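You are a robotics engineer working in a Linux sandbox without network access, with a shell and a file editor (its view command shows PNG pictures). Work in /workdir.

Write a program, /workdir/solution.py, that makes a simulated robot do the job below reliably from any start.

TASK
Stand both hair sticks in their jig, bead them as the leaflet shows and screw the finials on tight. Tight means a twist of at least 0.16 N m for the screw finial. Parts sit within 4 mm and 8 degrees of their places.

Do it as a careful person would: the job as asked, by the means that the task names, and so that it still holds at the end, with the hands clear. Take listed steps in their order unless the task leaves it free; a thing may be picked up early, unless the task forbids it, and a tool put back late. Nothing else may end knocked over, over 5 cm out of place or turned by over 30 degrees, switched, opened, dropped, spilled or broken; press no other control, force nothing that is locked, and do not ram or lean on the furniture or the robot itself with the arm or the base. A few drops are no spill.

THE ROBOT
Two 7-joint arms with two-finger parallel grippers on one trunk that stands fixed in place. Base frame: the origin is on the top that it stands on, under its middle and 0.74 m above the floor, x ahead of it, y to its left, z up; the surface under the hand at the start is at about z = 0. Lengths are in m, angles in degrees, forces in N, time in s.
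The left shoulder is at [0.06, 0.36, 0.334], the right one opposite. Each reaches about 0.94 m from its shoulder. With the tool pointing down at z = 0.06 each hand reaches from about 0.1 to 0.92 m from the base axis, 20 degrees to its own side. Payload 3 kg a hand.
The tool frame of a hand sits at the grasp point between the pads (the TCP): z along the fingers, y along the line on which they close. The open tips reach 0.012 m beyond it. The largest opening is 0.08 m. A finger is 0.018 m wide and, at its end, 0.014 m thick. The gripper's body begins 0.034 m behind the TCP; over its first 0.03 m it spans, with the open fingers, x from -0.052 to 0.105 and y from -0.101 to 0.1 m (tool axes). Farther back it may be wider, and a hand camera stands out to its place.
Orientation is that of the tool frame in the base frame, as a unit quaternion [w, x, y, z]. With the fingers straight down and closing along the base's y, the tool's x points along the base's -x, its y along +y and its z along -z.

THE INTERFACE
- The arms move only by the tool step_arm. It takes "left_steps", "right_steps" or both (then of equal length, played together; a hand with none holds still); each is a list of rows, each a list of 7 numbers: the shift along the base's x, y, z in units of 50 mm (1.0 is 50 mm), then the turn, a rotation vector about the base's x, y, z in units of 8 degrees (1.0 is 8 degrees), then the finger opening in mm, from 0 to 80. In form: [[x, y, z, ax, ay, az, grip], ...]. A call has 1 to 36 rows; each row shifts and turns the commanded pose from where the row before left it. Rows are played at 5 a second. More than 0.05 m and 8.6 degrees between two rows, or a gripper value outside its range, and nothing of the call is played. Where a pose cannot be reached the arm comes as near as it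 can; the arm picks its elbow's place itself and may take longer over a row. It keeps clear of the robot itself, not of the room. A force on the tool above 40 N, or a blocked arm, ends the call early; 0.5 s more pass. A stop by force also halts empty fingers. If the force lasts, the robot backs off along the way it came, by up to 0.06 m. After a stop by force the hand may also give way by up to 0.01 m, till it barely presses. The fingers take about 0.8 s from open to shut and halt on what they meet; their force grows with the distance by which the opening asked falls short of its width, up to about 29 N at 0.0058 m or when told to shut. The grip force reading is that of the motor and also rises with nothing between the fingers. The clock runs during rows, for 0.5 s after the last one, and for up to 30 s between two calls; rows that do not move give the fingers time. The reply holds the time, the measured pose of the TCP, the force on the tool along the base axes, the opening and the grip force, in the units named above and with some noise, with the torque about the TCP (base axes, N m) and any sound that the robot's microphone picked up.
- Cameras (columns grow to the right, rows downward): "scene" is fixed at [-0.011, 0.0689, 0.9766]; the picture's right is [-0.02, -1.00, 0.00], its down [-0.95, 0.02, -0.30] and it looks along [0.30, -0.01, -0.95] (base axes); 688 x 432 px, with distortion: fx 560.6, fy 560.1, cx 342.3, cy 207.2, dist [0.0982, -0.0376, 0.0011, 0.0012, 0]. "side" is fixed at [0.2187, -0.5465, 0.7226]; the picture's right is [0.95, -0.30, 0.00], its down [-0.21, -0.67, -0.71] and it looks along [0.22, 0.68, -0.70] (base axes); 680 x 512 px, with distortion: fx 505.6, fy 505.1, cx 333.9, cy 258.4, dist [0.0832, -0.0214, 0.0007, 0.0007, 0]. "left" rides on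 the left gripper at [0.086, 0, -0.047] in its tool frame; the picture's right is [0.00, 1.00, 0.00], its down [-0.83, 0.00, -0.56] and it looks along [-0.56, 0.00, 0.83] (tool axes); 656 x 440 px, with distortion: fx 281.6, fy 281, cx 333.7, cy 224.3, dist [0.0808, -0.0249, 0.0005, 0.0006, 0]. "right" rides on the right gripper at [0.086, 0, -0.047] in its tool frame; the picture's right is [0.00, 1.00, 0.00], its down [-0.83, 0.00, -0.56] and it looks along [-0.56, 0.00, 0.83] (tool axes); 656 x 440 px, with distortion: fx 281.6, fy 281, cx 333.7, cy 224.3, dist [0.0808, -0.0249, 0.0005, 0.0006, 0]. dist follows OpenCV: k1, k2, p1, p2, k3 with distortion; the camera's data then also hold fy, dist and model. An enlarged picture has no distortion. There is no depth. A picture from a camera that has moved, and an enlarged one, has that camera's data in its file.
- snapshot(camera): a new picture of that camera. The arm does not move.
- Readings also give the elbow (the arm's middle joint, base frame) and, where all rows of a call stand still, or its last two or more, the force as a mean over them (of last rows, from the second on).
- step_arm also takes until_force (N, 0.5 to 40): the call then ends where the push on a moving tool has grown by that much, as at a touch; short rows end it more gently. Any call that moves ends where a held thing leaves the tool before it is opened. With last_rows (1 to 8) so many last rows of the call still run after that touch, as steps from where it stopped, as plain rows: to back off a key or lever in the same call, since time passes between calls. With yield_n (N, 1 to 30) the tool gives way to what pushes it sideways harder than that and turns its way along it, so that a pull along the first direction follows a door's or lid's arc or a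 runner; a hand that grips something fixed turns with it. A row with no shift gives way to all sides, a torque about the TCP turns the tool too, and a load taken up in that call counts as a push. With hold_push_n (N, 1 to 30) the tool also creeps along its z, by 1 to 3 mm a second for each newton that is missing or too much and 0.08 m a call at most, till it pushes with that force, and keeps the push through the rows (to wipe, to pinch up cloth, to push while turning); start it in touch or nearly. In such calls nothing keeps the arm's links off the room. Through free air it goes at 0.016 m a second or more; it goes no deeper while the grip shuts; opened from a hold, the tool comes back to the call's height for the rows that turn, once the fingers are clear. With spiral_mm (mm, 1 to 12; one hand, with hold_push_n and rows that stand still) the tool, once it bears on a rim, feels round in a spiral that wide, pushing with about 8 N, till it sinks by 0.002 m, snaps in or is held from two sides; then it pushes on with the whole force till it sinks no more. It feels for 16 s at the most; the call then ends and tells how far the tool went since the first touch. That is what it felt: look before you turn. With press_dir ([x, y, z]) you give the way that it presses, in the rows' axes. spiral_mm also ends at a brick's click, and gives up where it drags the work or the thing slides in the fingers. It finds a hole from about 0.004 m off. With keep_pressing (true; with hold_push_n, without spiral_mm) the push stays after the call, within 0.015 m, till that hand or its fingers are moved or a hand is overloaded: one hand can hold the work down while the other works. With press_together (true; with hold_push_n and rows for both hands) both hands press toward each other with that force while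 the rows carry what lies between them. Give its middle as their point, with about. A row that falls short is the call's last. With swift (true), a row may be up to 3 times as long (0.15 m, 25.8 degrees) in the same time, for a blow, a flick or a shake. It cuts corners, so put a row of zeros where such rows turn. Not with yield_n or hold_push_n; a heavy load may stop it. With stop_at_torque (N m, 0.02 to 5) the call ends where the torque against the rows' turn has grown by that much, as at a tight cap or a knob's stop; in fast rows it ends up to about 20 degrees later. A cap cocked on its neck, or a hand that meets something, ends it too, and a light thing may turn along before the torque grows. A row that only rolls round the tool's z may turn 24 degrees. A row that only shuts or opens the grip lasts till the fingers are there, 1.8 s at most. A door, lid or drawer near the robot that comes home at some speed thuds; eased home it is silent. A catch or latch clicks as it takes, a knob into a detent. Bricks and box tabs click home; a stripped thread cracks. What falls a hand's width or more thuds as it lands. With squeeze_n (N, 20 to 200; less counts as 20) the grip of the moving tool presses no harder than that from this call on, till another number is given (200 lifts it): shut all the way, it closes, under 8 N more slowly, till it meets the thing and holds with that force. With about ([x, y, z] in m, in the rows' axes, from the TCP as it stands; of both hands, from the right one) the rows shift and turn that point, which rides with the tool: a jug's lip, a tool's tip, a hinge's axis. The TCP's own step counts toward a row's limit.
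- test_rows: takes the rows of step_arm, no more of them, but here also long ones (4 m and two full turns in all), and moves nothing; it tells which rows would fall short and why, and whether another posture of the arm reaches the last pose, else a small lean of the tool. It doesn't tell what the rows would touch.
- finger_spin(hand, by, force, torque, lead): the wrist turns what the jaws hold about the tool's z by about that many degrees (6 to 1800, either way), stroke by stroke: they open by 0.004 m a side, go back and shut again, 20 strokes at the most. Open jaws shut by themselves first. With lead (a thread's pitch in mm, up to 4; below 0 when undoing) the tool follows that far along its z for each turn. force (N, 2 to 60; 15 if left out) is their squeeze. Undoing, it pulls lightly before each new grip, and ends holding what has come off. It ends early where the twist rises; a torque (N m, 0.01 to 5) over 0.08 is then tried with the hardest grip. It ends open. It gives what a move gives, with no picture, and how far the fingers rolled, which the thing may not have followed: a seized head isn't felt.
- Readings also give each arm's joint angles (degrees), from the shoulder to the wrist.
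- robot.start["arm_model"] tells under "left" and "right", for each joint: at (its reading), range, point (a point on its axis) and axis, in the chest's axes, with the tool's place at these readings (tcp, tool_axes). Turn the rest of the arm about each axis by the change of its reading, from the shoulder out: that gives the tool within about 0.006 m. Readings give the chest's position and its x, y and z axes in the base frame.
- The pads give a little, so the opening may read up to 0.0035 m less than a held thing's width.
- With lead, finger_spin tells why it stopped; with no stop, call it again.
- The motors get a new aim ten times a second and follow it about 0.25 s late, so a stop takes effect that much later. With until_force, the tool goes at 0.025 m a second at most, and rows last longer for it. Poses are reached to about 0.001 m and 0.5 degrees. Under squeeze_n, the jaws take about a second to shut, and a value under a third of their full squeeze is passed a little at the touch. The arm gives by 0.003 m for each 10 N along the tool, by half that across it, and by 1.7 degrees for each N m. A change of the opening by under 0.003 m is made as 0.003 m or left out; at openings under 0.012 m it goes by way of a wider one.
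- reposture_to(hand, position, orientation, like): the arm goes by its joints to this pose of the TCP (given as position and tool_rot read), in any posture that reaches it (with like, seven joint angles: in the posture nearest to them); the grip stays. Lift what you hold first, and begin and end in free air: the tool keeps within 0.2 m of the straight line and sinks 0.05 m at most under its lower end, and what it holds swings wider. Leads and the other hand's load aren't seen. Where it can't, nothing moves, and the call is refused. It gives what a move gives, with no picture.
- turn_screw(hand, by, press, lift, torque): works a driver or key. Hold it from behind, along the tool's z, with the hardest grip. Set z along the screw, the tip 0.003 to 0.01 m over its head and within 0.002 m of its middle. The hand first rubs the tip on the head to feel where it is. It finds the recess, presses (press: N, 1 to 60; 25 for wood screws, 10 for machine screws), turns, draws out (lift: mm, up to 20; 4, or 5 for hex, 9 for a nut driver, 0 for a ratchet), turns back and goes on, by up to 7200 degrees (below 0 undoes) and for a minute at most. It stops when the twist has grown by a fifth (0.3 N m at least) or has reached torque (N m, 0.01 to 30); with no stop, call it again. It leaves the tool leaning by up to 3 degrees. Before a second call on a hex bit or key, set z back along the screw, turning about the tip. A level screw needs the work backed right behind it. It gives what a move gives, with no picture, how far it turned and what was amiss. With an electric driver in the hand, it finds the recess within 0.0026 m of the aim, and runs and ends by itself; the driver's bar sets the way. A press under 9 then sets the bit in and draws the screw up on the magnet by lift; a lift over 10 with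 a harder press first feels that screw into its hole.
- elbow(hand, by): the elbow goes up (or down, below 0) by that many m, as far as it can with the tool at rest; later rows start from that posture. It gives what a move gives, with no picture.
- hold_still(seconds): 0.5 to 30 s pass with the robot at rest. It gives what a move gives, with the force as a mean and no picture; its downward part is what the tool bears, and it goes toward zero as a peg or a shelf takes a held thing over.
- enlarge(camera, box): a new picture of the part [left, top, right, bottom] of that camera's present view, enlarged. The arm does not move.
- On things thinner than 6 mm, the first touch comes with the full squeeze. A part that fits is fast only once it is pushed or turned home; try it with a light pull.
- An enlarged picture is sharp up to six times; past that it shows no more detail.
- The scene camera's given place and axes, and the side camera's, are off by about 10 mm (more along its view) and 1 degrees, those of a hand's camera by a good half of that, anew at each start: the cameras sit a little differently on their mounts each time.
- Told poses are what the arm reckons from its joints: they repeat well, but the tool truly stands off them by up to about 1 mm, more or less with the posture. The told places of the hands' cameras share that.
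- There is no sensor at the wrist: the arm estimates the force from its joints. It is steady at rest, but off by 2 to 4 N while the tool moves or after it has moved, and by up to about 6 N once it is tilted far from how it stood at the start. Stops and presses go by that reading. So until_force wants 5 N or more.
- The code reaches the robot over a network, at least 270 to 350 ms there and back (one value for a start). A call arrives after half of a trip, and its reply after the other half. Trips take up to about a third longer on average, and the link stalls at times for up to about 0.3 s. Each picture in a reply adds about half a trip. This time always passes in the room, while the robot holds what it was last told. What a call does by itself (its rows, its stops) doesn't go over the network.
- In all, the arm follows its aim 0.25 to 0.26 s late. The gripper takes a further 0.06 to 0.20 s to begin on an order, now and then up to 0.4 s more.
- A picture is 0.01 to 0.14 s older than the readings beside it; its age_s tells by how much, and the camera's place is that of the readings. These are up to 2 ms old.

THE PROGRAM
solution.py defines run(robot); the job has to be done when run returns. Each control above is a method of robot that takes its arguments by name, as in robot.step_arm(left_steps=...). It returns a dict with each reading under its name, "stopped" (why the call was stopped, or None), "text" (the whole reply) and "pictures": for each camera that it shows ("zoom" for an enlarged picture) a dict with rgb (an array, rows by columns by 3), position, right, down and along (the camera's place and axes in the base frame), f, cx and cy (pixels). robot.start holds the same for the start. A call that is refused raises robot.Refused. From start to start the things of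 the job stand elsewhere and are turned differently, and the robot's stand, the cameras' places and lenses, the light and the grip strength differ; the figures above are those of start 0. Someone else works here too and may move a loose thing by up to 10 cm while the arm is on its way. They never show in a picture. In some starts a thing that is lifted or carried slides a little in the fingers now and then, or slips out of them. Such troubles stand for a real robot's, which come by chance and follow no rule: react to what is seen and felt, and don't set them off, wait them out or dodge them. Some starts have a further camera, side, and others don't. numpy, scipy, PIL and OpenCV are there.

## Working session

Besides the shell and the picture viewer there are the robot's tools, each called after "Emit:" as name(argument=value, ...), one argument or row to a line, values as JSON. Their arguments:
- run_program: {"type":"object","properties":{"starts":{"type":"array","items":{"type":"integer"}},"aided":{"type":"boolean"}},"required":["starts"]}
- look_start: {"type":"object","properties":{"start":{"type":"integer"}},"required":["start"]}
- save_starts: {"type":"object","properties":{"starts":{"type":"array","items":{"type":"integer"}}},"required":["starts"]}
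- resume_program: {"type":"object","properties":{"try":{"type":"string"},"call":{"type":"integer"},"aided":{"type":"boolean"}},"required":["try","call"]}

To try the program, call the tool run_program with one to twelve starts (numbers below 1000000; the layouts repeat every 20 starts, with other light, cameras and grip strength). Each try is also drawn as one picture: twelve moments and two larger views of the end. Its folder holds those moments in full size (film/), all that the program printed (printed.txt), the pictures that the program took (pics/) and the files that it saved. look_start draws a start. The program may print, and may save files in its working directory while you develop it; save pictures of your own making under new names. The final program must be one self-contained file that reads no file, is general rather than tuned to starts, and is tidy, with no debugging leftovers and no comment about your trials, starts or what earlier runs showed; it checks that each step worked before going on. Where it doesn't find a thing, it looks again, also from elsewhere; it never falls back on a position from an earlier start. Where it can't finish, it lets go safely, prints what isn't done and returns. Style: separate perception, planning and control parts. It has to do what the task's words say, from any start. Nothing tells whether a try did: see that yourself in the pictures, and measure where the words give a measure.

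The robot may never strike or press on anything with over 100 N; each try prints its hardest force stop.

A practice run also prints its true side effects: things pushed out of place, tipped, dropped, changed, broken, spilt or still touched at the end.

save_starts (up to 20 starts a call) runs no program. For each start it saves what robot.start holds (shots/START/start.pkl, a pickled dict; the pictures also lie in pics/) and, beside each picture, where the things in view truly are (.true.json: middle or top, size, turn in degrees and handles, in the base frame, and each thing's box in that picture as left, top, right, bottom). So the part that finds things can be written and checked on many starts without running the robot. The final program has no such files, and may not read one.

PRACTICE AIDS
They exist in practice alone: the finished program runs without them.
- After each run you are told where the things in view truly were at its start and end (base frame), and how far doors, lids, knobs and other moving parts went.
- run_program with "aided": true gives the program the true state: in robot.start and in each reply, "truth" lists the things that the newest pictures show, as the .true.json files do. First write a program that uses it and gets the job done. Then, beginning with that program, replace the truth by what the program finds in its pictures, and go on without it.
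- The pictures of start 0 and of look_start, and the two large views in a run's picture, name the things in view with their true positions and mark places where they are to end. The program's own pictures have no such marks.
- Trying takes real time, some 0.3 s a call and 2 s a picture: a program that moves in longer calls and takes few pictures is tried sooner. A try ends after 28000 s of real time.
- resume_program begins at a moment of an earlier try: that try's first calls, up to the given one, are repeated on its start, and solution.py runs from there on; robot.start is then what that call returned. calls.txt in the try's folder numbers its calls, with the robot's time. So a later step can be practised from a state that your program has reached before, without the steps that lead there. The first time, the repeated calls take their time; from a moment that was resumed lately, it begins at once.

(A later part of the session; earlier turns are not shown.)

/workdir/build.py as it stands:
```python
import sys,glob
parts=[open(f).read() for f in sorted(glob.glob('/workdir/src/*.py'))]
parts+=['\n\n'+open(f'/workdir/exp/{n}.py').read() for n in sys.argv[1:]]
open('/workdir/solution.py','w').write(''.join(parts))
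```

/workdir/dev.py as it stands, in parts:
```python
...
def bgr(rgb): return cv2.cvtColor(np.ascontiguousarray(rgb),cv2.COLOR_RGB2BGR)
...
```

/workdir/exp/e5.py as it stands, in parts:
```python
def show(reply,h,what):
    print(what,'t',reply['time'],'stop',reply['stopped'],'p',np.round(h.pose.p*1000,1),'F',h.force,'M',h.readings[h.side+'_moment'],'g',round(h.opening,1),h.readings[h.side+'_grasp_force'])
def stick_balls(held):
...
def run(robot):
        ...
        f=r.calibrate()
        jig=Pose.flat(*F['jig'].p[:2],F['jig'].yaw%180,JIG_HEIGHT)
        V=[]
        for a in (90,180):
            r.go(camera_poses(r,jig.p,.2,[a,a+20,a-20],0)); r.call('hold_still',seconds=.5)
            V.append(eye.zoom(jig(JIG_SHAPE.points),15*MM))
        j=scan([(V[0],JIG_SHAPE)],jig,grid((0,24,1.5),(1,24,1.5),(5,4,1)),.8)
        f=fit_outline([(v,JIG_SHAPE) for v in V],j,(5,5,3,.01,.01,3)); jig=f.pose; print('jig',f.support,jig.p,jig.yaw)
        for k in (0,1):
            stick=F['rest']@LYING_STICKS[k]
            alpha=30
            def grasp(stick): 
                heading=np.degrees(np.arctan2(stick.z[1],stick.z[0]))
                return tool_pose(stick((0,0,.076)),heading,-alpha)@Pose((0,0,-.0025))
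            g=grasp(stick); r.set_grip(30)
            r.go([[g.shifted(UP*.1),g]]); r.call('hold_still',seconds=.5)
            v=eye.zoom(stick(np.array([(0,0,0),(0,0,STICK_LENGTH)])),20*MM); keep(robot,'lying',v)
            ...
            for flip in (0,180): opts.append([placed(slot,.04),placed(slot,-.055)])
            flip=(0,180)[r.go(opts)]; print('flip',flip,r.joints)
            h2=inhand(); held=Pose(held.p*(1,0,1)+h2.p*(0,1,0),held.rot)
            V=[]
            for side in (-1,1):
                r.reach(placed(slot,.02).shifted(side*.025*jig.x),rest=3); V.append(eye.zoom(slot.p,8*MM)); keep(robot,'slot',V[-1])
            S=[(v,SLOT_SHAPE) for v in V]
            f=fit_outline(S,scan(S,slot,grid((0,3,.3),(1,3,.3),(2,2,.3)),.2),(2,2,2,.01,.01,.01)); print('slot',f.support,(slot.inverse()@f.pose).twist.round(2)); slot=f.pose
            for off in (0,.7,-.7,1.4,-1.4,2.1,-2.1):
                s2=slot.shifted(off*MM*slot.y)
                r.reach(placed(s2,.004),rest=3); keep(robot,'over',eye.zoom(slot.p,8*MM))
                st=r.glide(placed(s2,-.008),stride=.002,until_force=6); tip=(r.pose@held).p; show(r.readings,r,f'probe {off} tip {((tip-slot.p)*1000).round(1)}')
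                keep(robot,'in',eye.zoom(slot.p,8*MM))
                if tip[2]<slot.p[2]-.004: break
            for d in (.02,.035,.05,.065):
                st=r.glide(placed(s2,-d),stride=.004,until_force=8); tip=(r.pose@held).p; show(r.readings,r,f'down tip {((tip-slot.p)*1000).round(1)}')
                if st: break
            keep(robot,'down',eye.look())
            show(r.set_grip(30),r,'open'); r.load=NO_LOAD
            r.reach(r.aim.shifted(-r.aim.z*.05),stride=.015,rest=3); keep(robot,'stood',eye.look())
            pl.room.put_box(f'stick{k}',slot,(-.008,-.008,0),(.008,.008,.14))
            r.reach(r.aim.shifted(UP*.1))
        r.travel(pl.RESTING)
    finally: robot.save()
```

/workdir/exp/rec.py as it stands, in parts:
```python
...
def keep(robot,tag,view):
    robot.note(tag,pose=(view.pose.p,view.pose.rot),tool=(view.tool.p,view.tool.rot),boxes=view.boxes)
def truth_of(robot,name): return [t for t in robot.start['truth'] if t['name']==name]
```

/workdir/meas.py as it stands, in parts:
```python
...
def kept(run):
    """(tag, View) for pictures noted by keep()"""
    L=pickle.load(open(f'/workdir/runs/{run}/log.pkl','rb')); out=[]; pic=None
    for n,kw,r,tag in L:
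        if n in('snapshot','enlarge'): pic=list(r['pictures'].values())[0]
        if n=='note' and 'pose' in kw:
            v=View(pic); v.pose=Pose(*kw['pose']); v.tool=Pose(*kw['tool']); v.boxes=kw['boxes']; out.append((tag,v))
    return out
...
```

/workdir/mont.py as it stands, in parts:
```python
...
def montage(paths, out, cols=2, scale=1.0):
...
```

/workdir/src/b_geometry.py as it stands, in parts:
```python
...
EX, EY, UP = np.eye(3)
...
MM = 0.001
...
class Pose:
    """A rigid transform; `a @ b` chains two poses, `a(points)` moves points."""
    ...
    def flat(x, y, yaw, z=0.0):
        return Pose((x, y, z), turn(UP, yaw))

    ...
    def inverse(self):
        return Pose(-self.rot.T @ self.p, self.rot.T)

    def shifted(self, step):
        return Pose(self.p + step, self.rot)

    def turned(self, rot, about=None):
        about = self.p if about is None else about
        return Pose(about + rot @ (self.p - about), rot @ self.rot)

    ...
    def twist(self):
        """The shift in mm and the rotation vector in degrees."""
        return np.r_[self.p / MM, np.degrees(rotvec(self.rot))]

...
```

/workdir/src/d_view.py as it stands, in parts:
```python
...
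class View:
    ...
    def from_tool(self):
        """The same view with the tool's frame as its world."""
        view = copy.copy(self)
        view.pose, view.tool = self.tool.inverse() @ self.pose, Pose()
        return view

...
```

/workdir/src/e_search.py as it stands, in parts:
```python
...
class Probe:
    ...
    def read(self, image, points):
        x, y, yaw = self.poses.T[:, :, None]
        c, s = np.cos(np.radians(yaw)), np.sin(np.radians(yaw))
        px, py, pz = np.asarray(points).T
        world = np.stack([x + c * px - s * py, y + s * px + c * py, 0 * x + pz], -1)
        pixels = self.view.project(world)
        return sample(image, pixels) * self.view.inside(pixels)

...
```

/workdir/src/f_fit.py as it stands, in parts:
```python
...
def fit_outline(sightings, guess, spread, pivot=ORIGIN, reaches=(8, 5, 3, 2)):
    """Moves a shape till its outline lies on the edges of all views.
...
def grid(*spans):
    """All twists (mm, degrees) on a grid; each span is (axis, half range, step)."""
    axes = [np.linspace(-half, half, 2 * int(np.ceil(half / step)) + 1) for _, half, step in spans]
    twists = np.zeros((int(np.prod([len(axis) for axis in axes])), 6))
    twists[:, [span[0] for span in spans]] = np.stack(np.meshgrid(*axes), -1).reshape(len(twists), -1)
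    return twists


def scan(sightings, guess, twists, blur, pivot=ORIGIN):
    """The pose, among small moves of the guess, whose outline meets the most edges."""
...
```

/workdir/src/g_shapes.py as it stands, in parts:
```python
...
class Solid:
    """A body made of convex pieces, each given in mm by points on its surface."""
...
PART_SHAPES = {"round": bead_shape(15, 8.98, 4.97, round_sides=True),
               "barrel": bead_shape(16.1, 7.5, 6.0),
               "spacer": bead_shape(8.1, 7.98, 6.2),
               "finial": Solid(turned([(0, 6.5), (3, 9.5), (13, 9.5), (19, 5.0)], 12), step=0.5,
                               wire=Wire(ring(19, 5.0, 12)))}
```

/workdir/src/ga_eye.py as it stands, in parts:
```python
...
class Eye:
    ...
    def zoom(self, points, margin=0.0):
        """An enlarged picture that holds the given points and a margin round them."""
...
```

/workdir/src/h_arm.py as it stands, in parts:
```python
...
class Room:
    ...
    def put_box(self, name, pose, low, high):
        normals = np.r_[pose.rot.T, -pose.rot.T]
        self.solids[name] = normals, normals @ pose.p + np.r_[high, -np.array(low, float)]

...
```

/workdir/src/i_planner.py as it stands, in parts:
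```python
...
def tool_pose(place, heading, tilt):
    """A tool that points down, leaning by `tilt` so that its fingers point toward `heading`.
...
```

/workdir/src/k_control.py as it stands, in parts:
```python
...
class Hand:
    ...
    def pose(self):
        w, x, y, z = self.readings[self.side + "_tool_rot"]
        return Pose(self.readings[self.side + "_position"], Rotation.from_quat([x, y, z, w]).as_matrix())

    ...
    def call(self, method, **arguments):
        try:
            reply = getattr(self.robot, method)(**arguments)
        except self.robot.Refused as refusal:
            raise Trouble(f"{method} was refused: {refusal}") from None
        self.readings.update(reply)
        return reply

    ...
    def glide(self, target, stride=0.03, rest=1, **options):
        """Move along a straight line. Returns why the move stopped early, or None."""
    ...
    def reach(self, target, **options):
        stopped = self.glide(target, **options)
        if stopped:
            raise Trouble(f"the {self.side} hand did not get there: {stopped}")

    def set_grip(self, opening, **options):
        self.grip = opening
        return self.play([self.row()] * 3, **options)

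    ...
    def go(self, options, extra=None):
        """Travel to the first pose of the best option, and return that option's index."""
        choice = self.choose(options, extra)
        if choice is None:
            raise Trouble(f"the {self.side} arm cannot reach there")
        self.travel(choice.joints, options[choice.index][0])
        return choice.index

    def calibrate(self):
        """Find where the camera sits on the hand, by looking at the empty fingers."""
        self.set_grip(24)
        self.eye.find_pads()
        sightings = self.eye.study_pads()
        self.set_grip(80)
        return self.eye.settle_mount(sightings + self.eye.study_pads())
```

Emit:
run_program(
  starts=[2],
  aided=true,
)

```text
start 2: the program crashed; ended at 108 s after 73 calls; force stops 0; side effects: none; picture: runs/010_start2/film.png
truly, at the start (base frame, m): hair stick middle [0.333, 0.215, 0.025], turned 23.0 degrees; spacer bead middle [0.389, -0.231, 0.024], turned -95.0 degrees; round bead middle [0.289, -0.273, 0.028], turned -95.0 degrees; barrel bead middle [0.345, -0.177, 0.028], turned -95.0 degrees; round bead middle [0.437, -0.235, 0.028], turned -95.0 degrees; spacer bead middle [0.337, -0.277, 0.024], turned -95.0 degrees; hair stick middle [0.379, 0.234, 0.025], turned 23.0 degrees; round bead middle [0.297, -0.173, 0.028], turned -95.0 degrees; barrel bead middle [0.385, -0.281, 0.028], turned -95.0 degrees; barrel bead middle [0.341, -0.227, 0.028], turned -95.0 degrees; round bead middle [0.441, -0.185, 0.028], turned -95.0 degrees; screw finial middle [0.293, -0.223, 0.03], turned 85.0 degrees; screw finial middle [0.432, -0.285, 0.03], turned 85.0 degrees; bead board middle [0.365, -0.229, 0.013], turned -95.0 degrees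; leaflet middle [0.617, -0.049, 0.133], turned -89.0 degrees; snap pearl middle [0.397, -0.5, 0.027], turned 90.0 degrees
truly, at the end (base frame, m): hair stick middle [0.285, 0.021, 0.102], turned -90.0 degrees; spacer bead middle [0.389, -0.231, 0.024], turned -95.0 degrees; round bead middle [0.289, -0.273, 0.028], turned -95.0 degrees; barrel bead middle [0.345, -0.177, 0.028], turned -95.0 degrees; round bead middle [0.437, -0.235, 0.028], turned -95.0 degrees; spacer bead middle [0.337, -0.277, 0.024], turned -95.0 degrees; hair stick middle [0.379, 0.234, 0.025], turned 23.0 degrees; round bead middle [0.297, -0.173, 0.028], turned -95.0 degrees; barrel bead middle [0.385, -0.281, 0.028], turned -95.0 degrees; barrel bead middle [0.341, -0.227, 0.028], turned -95.0 degrees; round bead middle [0.441, -0.185, 0.028], turned -95.0 degrees; screw finial middle [0.293, -0.223, 0.03], turned 85.0 degrees; screw finial middle [0.432, -0.285, 0.03], turned 85.0 degrees; stick rest middle [0.35, 0.24, 0.011], turned -67.0 degrees; leaflet middle [0.617, -0.049, 0.133], turned -89.0 degrees; bead board middle [0.365, -0.229, 0.013], turned -95.0 degrees
tip [0.2 0.2 1. ] t 75.3 stop stopped in row 4 (right hand): the force on the tool changed by as much as was asked; the commanded pose now lies on the row's line, as far along as the tool got p [287.4  21.1 144.2] F [2.5 0.7 0.5] M [-0.04, -0.05, 0.18] g 7.2 37.8
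probe 0.7 tip [-0.7  0.   0.9] t 79.6 stop stopped in row 5 (right hand): the force on the tool changed by as much as was asked; the commanded pose now lies on the row's line, as far along as the tool got p [286.5  20.9 144.1] F [ 2.1  1.2 -1.6] M [-0.04, 0.15, 0.17] g 7.2 37.7
probe -0.7 tip [ 0.9 -0.5  0.8] t 83.7 stop stopped in row 4 (right hand): the force on the tool changed by as much as was asked; the commanded pose now lies on the row's line, as far along as the tool got p [288.6  21.2 143.9] F [ 0.8 -0.7 -2.8] M [0.18, 0.18, -0.05] g 7.2 38.4
probe 1.4 tip [-2.2 -0.2  1.1] t 87.9 stop stopped in row 4 (right hand): the force on the tool changed by as much as was asked; the commanded pose now lies on the row's line, as far along as the tool got p [285.6  20.9 144.2] F [1.3 0.7 0.9] M [-0.06, -0.01, 0.04] g 7.2 37.7
probe -1.4 tip [ 1.8  0.3 -8.2] t 93.0 stop None p [289.   21.2 135. ] F [ 1.5  0.8 -1.3] M [-0.11, 0.11, 0.06] g 7.2 37.9
down tip [  2.   -0.  -20.3] t 95.0 stop None p [289.2  21.  122.9] F [ 2.4 -0.6 -0.5] M [0.05, 0.06, 0.04] g 7.2 38.2
down tip [  2.3  -0.1 -35.6] t 96.8 stop None p [289.5  20.8 107.6] F [1.5 0.1 0. ] M [0.07, -0.03, 0.02] g 7.2 37.5
down tip [  1.8  -0.  -50.1] t 98.7 stop None p [289.   21.   93.1] F [ 2.4 -0.7 -0.2] M [-0.03, -0.11, -0.12] g 7.2 37.5
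down tip [  2.   -0.1 -54.1] t 100.0 stop stopped in row 3 (right hand): the force on the tool changed by as much as was asked; the commanded pose now lies on the row's line, as far along as the tool got p [289.2  20.9  89.1] F [ 1.4 -0.7 -0.3] M [0.01, 0.01, -0.01] g 7.2 37.9
open t 102.3 stop None p [289.2  20.9  89.1] F [ 1.3 -0.5 -0.8] M [0.03, 0.03, -0.02] g 30.2 0.0
Traceback (most recent call last):
  File "solution.py", line 1098, in run
    r.go([[g.shifted(UP*.1),g]]); r.call('hold_still',seconds=.5)
    ~~~~^^^^^^^^^^^^^^^^^^^^^^^^
  File "solution.py", line 1018, in go
    raise Trouble(f"the {self.side} arm cannot reach there")
<run_path>.Trouble: the right arm cannot reach there
```

```bash
cd /workdir; head -12 runs/010_start2/printed.txt | cut -c1-200; python3 - <<'E'
from meas import *
K=kept('010_start2'); print([t for t,v in K])
sel=[0,1,3,4,5,6,7,8,9,16,17,19]
montage([bgr(K[i][1].rgb) for i in sel],'tmp/m.png',4,.62)
E
```

```text
jig 0.9811643835616438 [ 0.28488371 -0.01943432  0.06629066] 90.01773634462616
stick 0.9226804123711341 [0.33380583 0.21414457 0.02519595] [ 3.90471848e-01 -9.20614803e-01  3.46855659e-04]
stick 0.9690140845070423 [0.33382389 0.21395392 0.02636888] [ 3.91065977e-01 -9.20362367e-01  7.17448159e-04]
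shut t 53.0 stop None p [327.9 227.3  28.3] F [0.5 0.  0. ] M [-0.03, -0.09, 0.09] g 7.2 38.4
held 0.959731543624161 [-0.09 -2.66 -1.22 -0.71 -0.1   0.  ] 7.2
flip 180 [  38.6   21.6    4.7  118.8   35.2   90.5 -152.7]
held 0.92 [ 0.06 -5.52 -1.87 -1.59 -0.12  0.  ] 7.2
slot 0.475 [-0.01 -0.39 -0.6  -0.   -0.    0.  ]
probe 0 tip [0.2 0.2 1. ] t 75.3 stop stopped in row 4 (right hand): the force on the tool changed by as much as was asked; the commanded pose now lies on the row's line, as far along as the tool got 
probe 0.7 tip [-0.7  0.   0.9] t 79.6 stop stopped in row 5 (right hand): the force on the tool changed by as much as was asked; the commanded pose now lies on the row's line, as far along as the tool
probe -0.7 tip [ 0.9 -0.5  0.8] t 83.7 stop stopped in row 4 (right hand): the force on the tool changed by as much as was asked; the commanded pose now lies on the row's line, as far along as the too
probe 1.4 tip [-2.2 -0.2  1.1] t 87.9 stop stopped in row 4 (right hand): the force on the tool changed by as much as was asked; the commanded pose now lies on the row's line, as far along as the tool
['lying', 'lying2', 'lying2', 'before', 'held', 'held', 'slot', 'slot', 'over', 'in', 'over', 'in', 'over', 'in', 'over', 'in', 'over', 'in', 'down', 'stood']
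```

View /workdir/tmp/m.png

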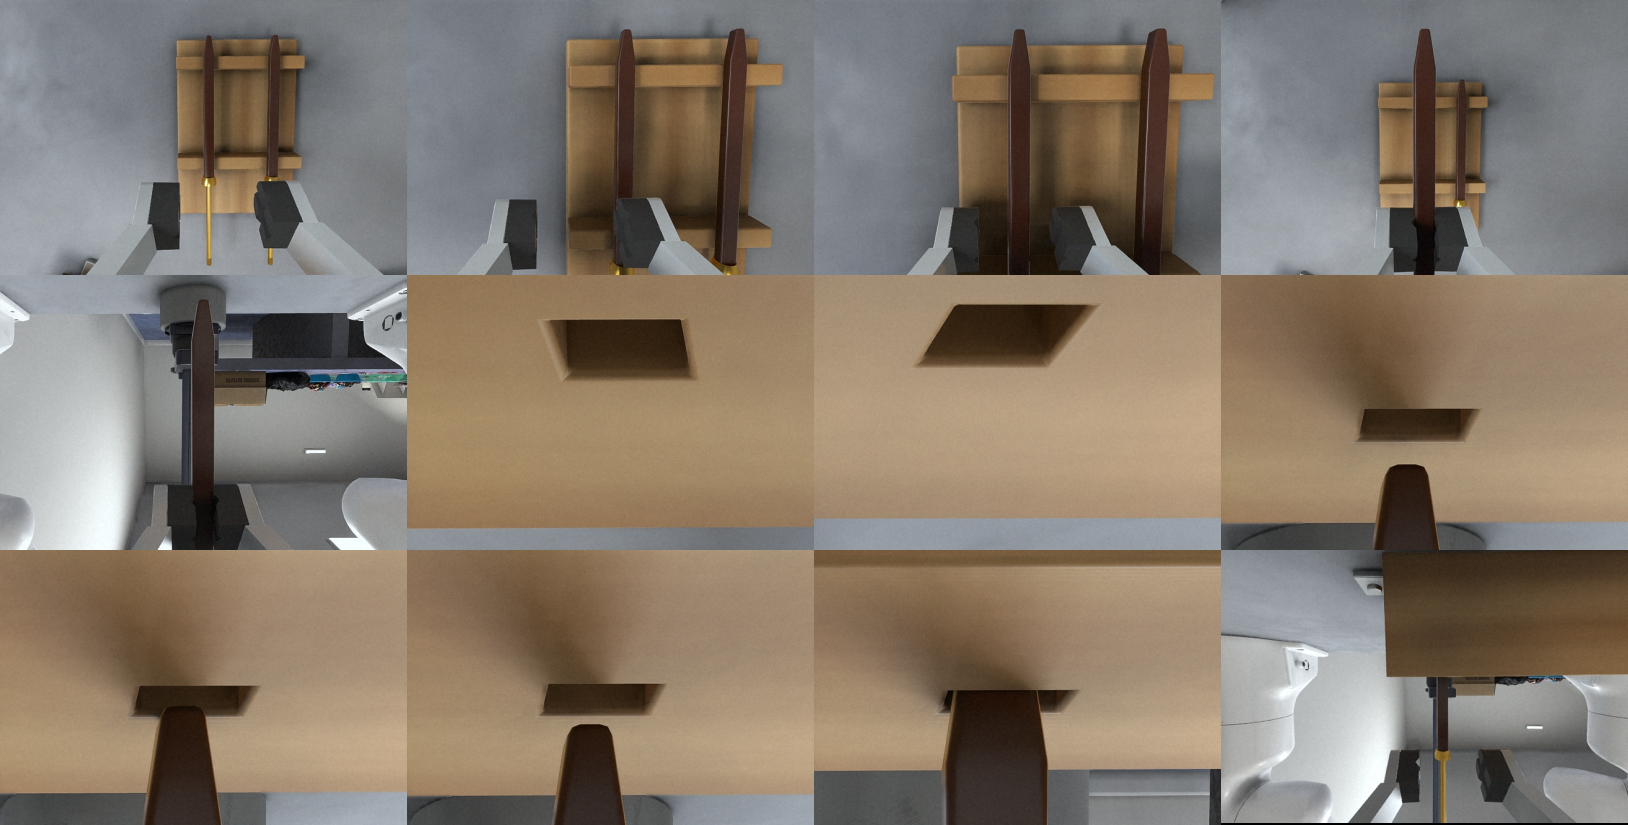

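```bash
cd /workdir
python3 - <<'E'
s=open('/workdir/exp/e5.py').read()
s=s.replace("for k in (0,1):","for k in (0,):").replace("for off in (0,.7,-.7,1.4,-1.4,2.1,-2.1):","for off in (-1.6,-.9,-2.2,0,.7):").replace("for d in (.02,.035,.05,.065):","for d in (.02,.065):")
s=s.replace("stop',reply['stopped']","stop',str(reply['stopped'])[:28]")
s=s.replace("    finally:","        beads(robot,H,F,pl,slot)\n    finally:")
s+='''
ROD_SHAPE=Solid(turned([(-40,2.0),(-1.2,2.0),(0,1.0)],32),step=.4)
def settle(h,target,n=2):
    for _ in range(n):
        e=target.p-h.pose.p
        print('   err',(e*1000).round(2),end='')
        h.reach(h.aim.shifted(e),rest=2)
    print('   err',((target.p-h.pose.p)*1000).round(2))
def beads(robot,H,F,pl,slot):
    h=H['left']; eye=h.eye; h.calibrate()
    R=truth_of(robot,'round bead'); B=truth_of(robot,'barrel bead'); S=truth_of(robot,'spacer bead'); Fi=truth_of(robot,'screw finial')
    del pl.room.solids['stick0']; del pl.room.solids['board']
    stack=0
    for kind,t,hgt in [('spacer',S[0],8),('round',R[0],15),('barrel',B[0],16),('round',R[1],15),('spacer',S[1],8),('finial',Fi[0],16)]:
        shape=PART_SHAPES[kind]; part=Pose.flat(*t['centre'][:2],t['yaw'],.020); mid=UP*hgt*MM/2
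        zc={'spacer':.006,'finial':.003}.get(kind,.004)
        hs=[t['yaw']+15+30*k for k in range(12)]
        h.set_grip(34)
        hd=hs[h.go([[tool_pose(part(mid)+UP*.035,a,0),tool_pose(part(mid),a,0)] for a in hs])]; h.call('hold_still',seconds=.5)
        v=eye.zoom(part(mid),12*MM); keep(robot,'peg',v); Sg=[(v,shape)]
        f=fit_outline(Sg,scan(Sg,part,grid((0,4,.3),(1,4,.3)),.25),(2,2,1.5,.01,.01,3 if kind=='finial' else .01),mid); part=f.pose; print(kind,'on peg',round(f.support,2),(part.p*1000).round(1),t['centre'])
        g=tool_pose(part(mid)+UP*zc,hd,0); h.reach(g,stride=.012,rest=2); held=h.pose.inverse()@part
        show(h.set_grip(0),h,'shut'); h.reach(g.shifted(UP*.012),stride=.006); h.reach(g.shifted(UP*.06),rest=2)
        tip=slot.shifted(UP*.129)
        hs=range(0,360,30); pl.room.put_box('stick0',slot,(-.008,-.008,0),(.008,.008,.13))
        hd=hs[h.go([[tool_pose(tip.p+UP*.05,a,0)] for a in hs])]; del pl.room.solids['stick0']
        V=[]
        for sd in (-1,1):
            g=tool_pose(tip.p+UP*.035,hd,0); h.reach(g.shifted(sd*.025*g.y),rest=3); V.append(eye.zoom(tip.p-UP*.003,7*MM)); keep(robot,'rod',V[-1])
        Sg=[(v,ROD_SHAPE) for v in V]
        f=fit_outline(Sg,scan(Sg,tip,grid((0,4,.35),(1,4,.35),(2,3,.5)),.25),(2,2,2,1,1,.01),reaches=(6,4,3,2)); print(' rod',round(f.support,2),(f.pose.p*1000).round(2)); tip=Pose(f.pose.p)
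        v=eye.zoom((h.pose@held)(mid),11*MM); keep(robot,'hand',v); Sg=[(v.from_tool(),shape)]
        f=fit_outline(Sg,scan(Sg,held,grid((0,2,.3),(1,2,.3),(2,2,.5)),.2),(1,1,1,5,5,5 if kind=='finial' else .01),mid); print(' held',round(f.support,2),(held.inverse()@f.pose).twist.round(2),(f.pose(mid)*1000).round(2)); held=f.pose
        g=tool_pose((0,0,0),hd,0); g=g.shifted(tip.p-g(held.p))
        h.reach(g.shifted(UP*.003),rest=2); settle(h,g.shifted(UP*.003)); keep(robot,'over',eye.zoom(tip.p+UP*.004,12*MM))
        base=h.aim.shifted(-UP*.003); depth=lambda: round((tip.p[2]-(h.pose@held).p[2])*1000,1)
        h.glide(base.shifted(-UP*.008),stride=.002,until_force=5); show(h.readings,h,f' in {depth()}'); keep(robot,'in',eye.zoom(tip.p+UP*.004,12*MM))
        if kind!='finial':
            if depth()<5: return
            h.glide(base.shifted(-UP*min(.04,.069-stack-.002)),stride=.005,until_force=6); show(h.readings,h,f' down {depth()}')
            h.set_grip(30); h.reach(h.aim.shifted(UP*.06),rest=2); stack+=hgt*MM
        else:
            for k in range(3):
                rep=h.call('finger_spin',hand='left',by=1800,lead=0.7,torque=0.2); print(rep['text'][:500].split('time:')[0],[l for l in rep['text'].split(chr(10)) if ':' not in l[:22]]); show(rep,h,f' spun {depth()}')
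                keep(robot,'spun',eye.zoom(tip.p,14*MM))
                if rep['stopped']: break
            h.aim=h.pose; h.grip=h.opening; h.set_grip(40); h.reach(h.aim.shifted(UP*.06),rest=2)
        keep(robot,'after',eye.zoom(np.array([tip.p,tip.p-UP*.075]),12*MM))
        pl.room.put_box('stick0',slot,(-.008,-.008,0),(.008,.008,.13))
        h.reach(h.aim.shifted(UP*.02))
'''
open('/workdir/exp/e7.py','w').write(s)
E
python3 build.py rec e7
```

```text
(no output)
```

Emit:
run_program(
  starts=[2],
  aided=true,
)

```text
start 2: the program ran to its end; ended at 508 s after 231 calls; force stops 0; side effects: none; picture: runs/011_start2/film.png
truly, at the start (base frame, m): hair stick middle [0.333, 0.215, 0.025], turned 23.0 degrees; spacer bead middle [0.389, -0.231, 0.024], turned -95.0 degrees; round bead middle [0.289, -0.273, 0.028], turned -95.0 degrees; barrel bead middle [0.345, -0.177, 0.028], turned -95.0 degrees; round bead middle [0.437, -0.235, 0.028], turned -95.0 degrees; spacer bead middle [0.337, -0.277, 0.024], turned -95.0 degrees; hair stick middle [0.379, 0.234, 0.025], turned 23.0 degrees; round bead middle [0.297, -0.173, 0.028], turned -95.0 degrees; barrel bead middle [0.385, -0.281, 0.028], turned -95.0 degrees; barrel bead middle [0.341, -0.227, 0.028], turned -95.0 degrees; round bead middle [0.441, -0.185, 0.028], turned -95.0 degrees; screw finial middle [0.293, -0.223, 0.03], turned 85.0 degrees; screw finial middle [0.432, -0.285, 0.03], turned 85.0 degrees; bead board middle [0.365, -0.229, 0.013], turned -95.0 degrees; leaflet middle [0.617, -0.049, 0.133], turned -89.0 degrees; snap pearl middle [0.397, -0.5, 0.027], turned 90.0 degrees
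truly, at the end (base frame, m): hair stick middle [0.285, 0.02, 0.102], turned -94.0 degrees; spacer bead middle [0.285, 0.02, 0.129], turned -78.0 degrees; round bead middle [0.285, 0.02, 0.14], turned -70.0 degrees; barrel bead middle [0.285, 0.02, 0.156], turned -79.0 degrees; round bead middle [0.285, 0.02, 0.171], turned -79.0 degrees; spacer bead middle [0.285, 0.02, 0.183], turned -81.0 degrees; hair stick middle [0.379, 0.234, 0.025], turned 23.0 degrees; round bead middle [0.297, -0.173, 0.028], turned -95.0 degrees; barrel bead middle [0.385, -0.281, 0.028], turned -95.0 degrees; barrel bead middle [0.341, -0.227, 0.028], turned -95.0 degrees; round bead middle [0.441, -0.185, 0.028], turned -95.0 degrees; screw finial middle [0.285, 0.02, 0.197], turned 40.0 degrees; screw finial middle [0.433, -0.285, 0.03], turned 85.0 degrees; stick rest middle [0.35, 0.24, 0.011], turned -67.0 degrees; bead board middle [0.365, -0.229, 0.013], turned -95.0 degrees; leaflet middle [0.617, -0.049, 0.133], turned -89.0 degrees
1] M [0.03, -0.03, 0.12] g 15.8 38.1
barrel on peg 0.98 [ 345.2 -177.    20.3] [0.345, -0.177, 0.028]
shut t 193.7 stop None p [ 345.6 -176.7   32.7] F [1.7 1.4 0.4] M [-0.09, 0.12, 0.06] g 13.9 38.1
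 rod 0.82 [285.62  20.32 194.87]
 held 0.84 [-0.77 -0.03 -0.07 -0.36 -0.1  -0.  ] [-0.51  0.02  4.39]
   err [ 0.01 -0.32  0.06]   err [ 0.11 -0.22 -0.04]   err [-0.09  0.68  0.06]
 in 7.6 t 212.9 stop None p [286.1  19.1 199.7] F [ 0.3  1.1 -1.3] M [0.05, -0.11, 0.07] g 13.9 38.4
 down 39.5 t 215.8 stop None p [286.   19.4 167.8] F [ 0.8 -0.2  0.6] M [0.03, -0.16, 0.1] g 13.9 37.7
round on peg 0.98 [ 436.3 -234.5   20.2] [0.437, -0.235, 0.028]
shut t 231.8 stop None p [ 436.  -234.3   31.6] F [ 0.7  1.8 -1.7] M [-0.17, -0.02, 0.03] g 16.6 37.8
 rod 0.88 [285.35  20.39 194.71]
 held 0.89 [ 0.14 -0.05  0.36 -0.41  0.14 -0.  ] [0.49 0.01 3.54]
   err [-0.11  0.63  0.45]   err [-0.01 -0.47 -0.85]   err [ 0.09 -0.07  0.15]
 in 7.9 t 251.6 stop None p [284.8  20.9 197.9] F [ 1.8  1.5 -0.9] M [-0.13, 0.16, 0.17] g 16.6 37.7
 down 28.2 t 253.9 stop None p [284.8  21.3 177.6] F [-1.   1.1 -0.6] M [-0.12, -0.17, 0.07] g 16.6 37.8
spacer on peg 0.92 [ 337.  -276.5   20.3] [0.337, -0.277, 0.024]
shut t 269.9 stop None p [ 336.9 -276.4   30.2] F [-1.8  0.3  0.2] M [-0.08, -0.31, 0.16] g 14.6 37.7
 rod 0.66 [285.75  20.12 194.77]
 held 0.97 [-0.38 -0.21  0.26  0.89  1.18 -0.  ] [-0.25  0.02  5.6 ]
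   err [0.33 0.12 0.27]   err [-0.37 -0.08 -0.03]   err [ 0.43 -0.08  0.07]
 in 7.7 t 289.7 stop None p [285.5  19.5 196.7] F [ 1.7  0.9 -1. ] M [-0.13, 0.01, 0.06] g 14.6 37.9
 down 12.7 t 291.6 stop None p [285.8  19.7 191.7] F [ 0.7  0.3 -1.9] M [-0.05, -0.03, 0.16] g 14.6 38.1
finial on peg 0.88 [ 293.2 -222.6   20.3] [0.293, -0.223, 0.03]
shut t 307.5 stop None p [ 293.1 -222.3   31.2] F [-0.4  1.  -0.5] M [-0.03, -0.2, 0.22] g 18.0 38.2
 rod 0.42 [285.23  20.71 194.34]
 held 0.67 [ 0.5   0.32  0.28  0.35  0.08 -0.43] [-0.25 -0.    2.57]
   err [-0.01 -0.01  0.01]   err [ 0.09  0.09 -0.09]   err [ 0.09  0.09 -0.09]
 in 2.7 t 326.7 stop stopped in row 5 (left hand) p [285.5  20.3 202.2] F [0.1 1.7 1.4] M [-0.18, -0.12, 0.17] g 18.0 38.2
 []
 spun 5.1 t 396.1 stop None p [284.5  21.  199.8] F [ 0.1  1.2 -1.5] M [-0.18, -0.09, 0.05] g 29.3 0.2
 []
 spun 8.1 t 466.5 stop None p [284.6  22.3 196.8] F [-0.4 -1.1 -1.5] M [0.03, -0.17, 0.06] g 28.8 0.1
 []
 spun 8.8 t 502.8 stop the twist at the wrist rose  p [285.2  21.5 196.1] F [-0.6  0.7 -1.7] M [-0.06, -0.17, -0.04] g 29.3 0.1
```

```bash
cd /workdir; ls; ls src exp runs; wc -l src/*.py exp/*.py; cat build.py
```

```text
build.py
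dev.py
exp
meas.py
mont.py
pics
runs
shots
solution.py
src
start0
tmp
exp:
base.py
e1.py
e2.py
e3.py
e4.py
e5.py
e6.py
e7.py
rec.py

runs:
002_start1
003_start0
004_start0
005_start1
005_start2
005_start3
005_start4
006_start0
007_start15
008_start0
009_start13
010_start2
011_start2

src:
a_head.py
b_geometry.py
c_kit.py
d_view.py
e_search.py
f_fit.py
g_shapes.py
ga_eye.py
h_arm.py
i_planner.py
k_control.py
   14 src/a_head.py
  104 src/b_geometry.py
   25 src/c_kit.py
  110 src/d_view.py
  114 src/e_search.py
  111 src/f_fit.py
  115 src/g_shapes.py
   65 src/ga_eye.py
  132 src/h_arm.py
  116 src/i_planner.py
  122 src/k_control.py
   30 exp/base.py
   37 exp/e1.py
   23 exp/e2.py
   26 exp/e3.py
   15 exp/e4.py
   70 exp/e5.py
   29 exp/e6.py
  121 exp/e7.py
   41 exp/rec.py
 1420 total
import sys,glob
parts=[open(f).read() for f in sorted(glob.glob('/workdir/src/*.py'))]
parts+=['\n\n'+open(f'/workdir/exp/{n}.py').read() for n in sys.argv[1:]]
open('/workdir/solution.py','w').write(''.join(parts))
```

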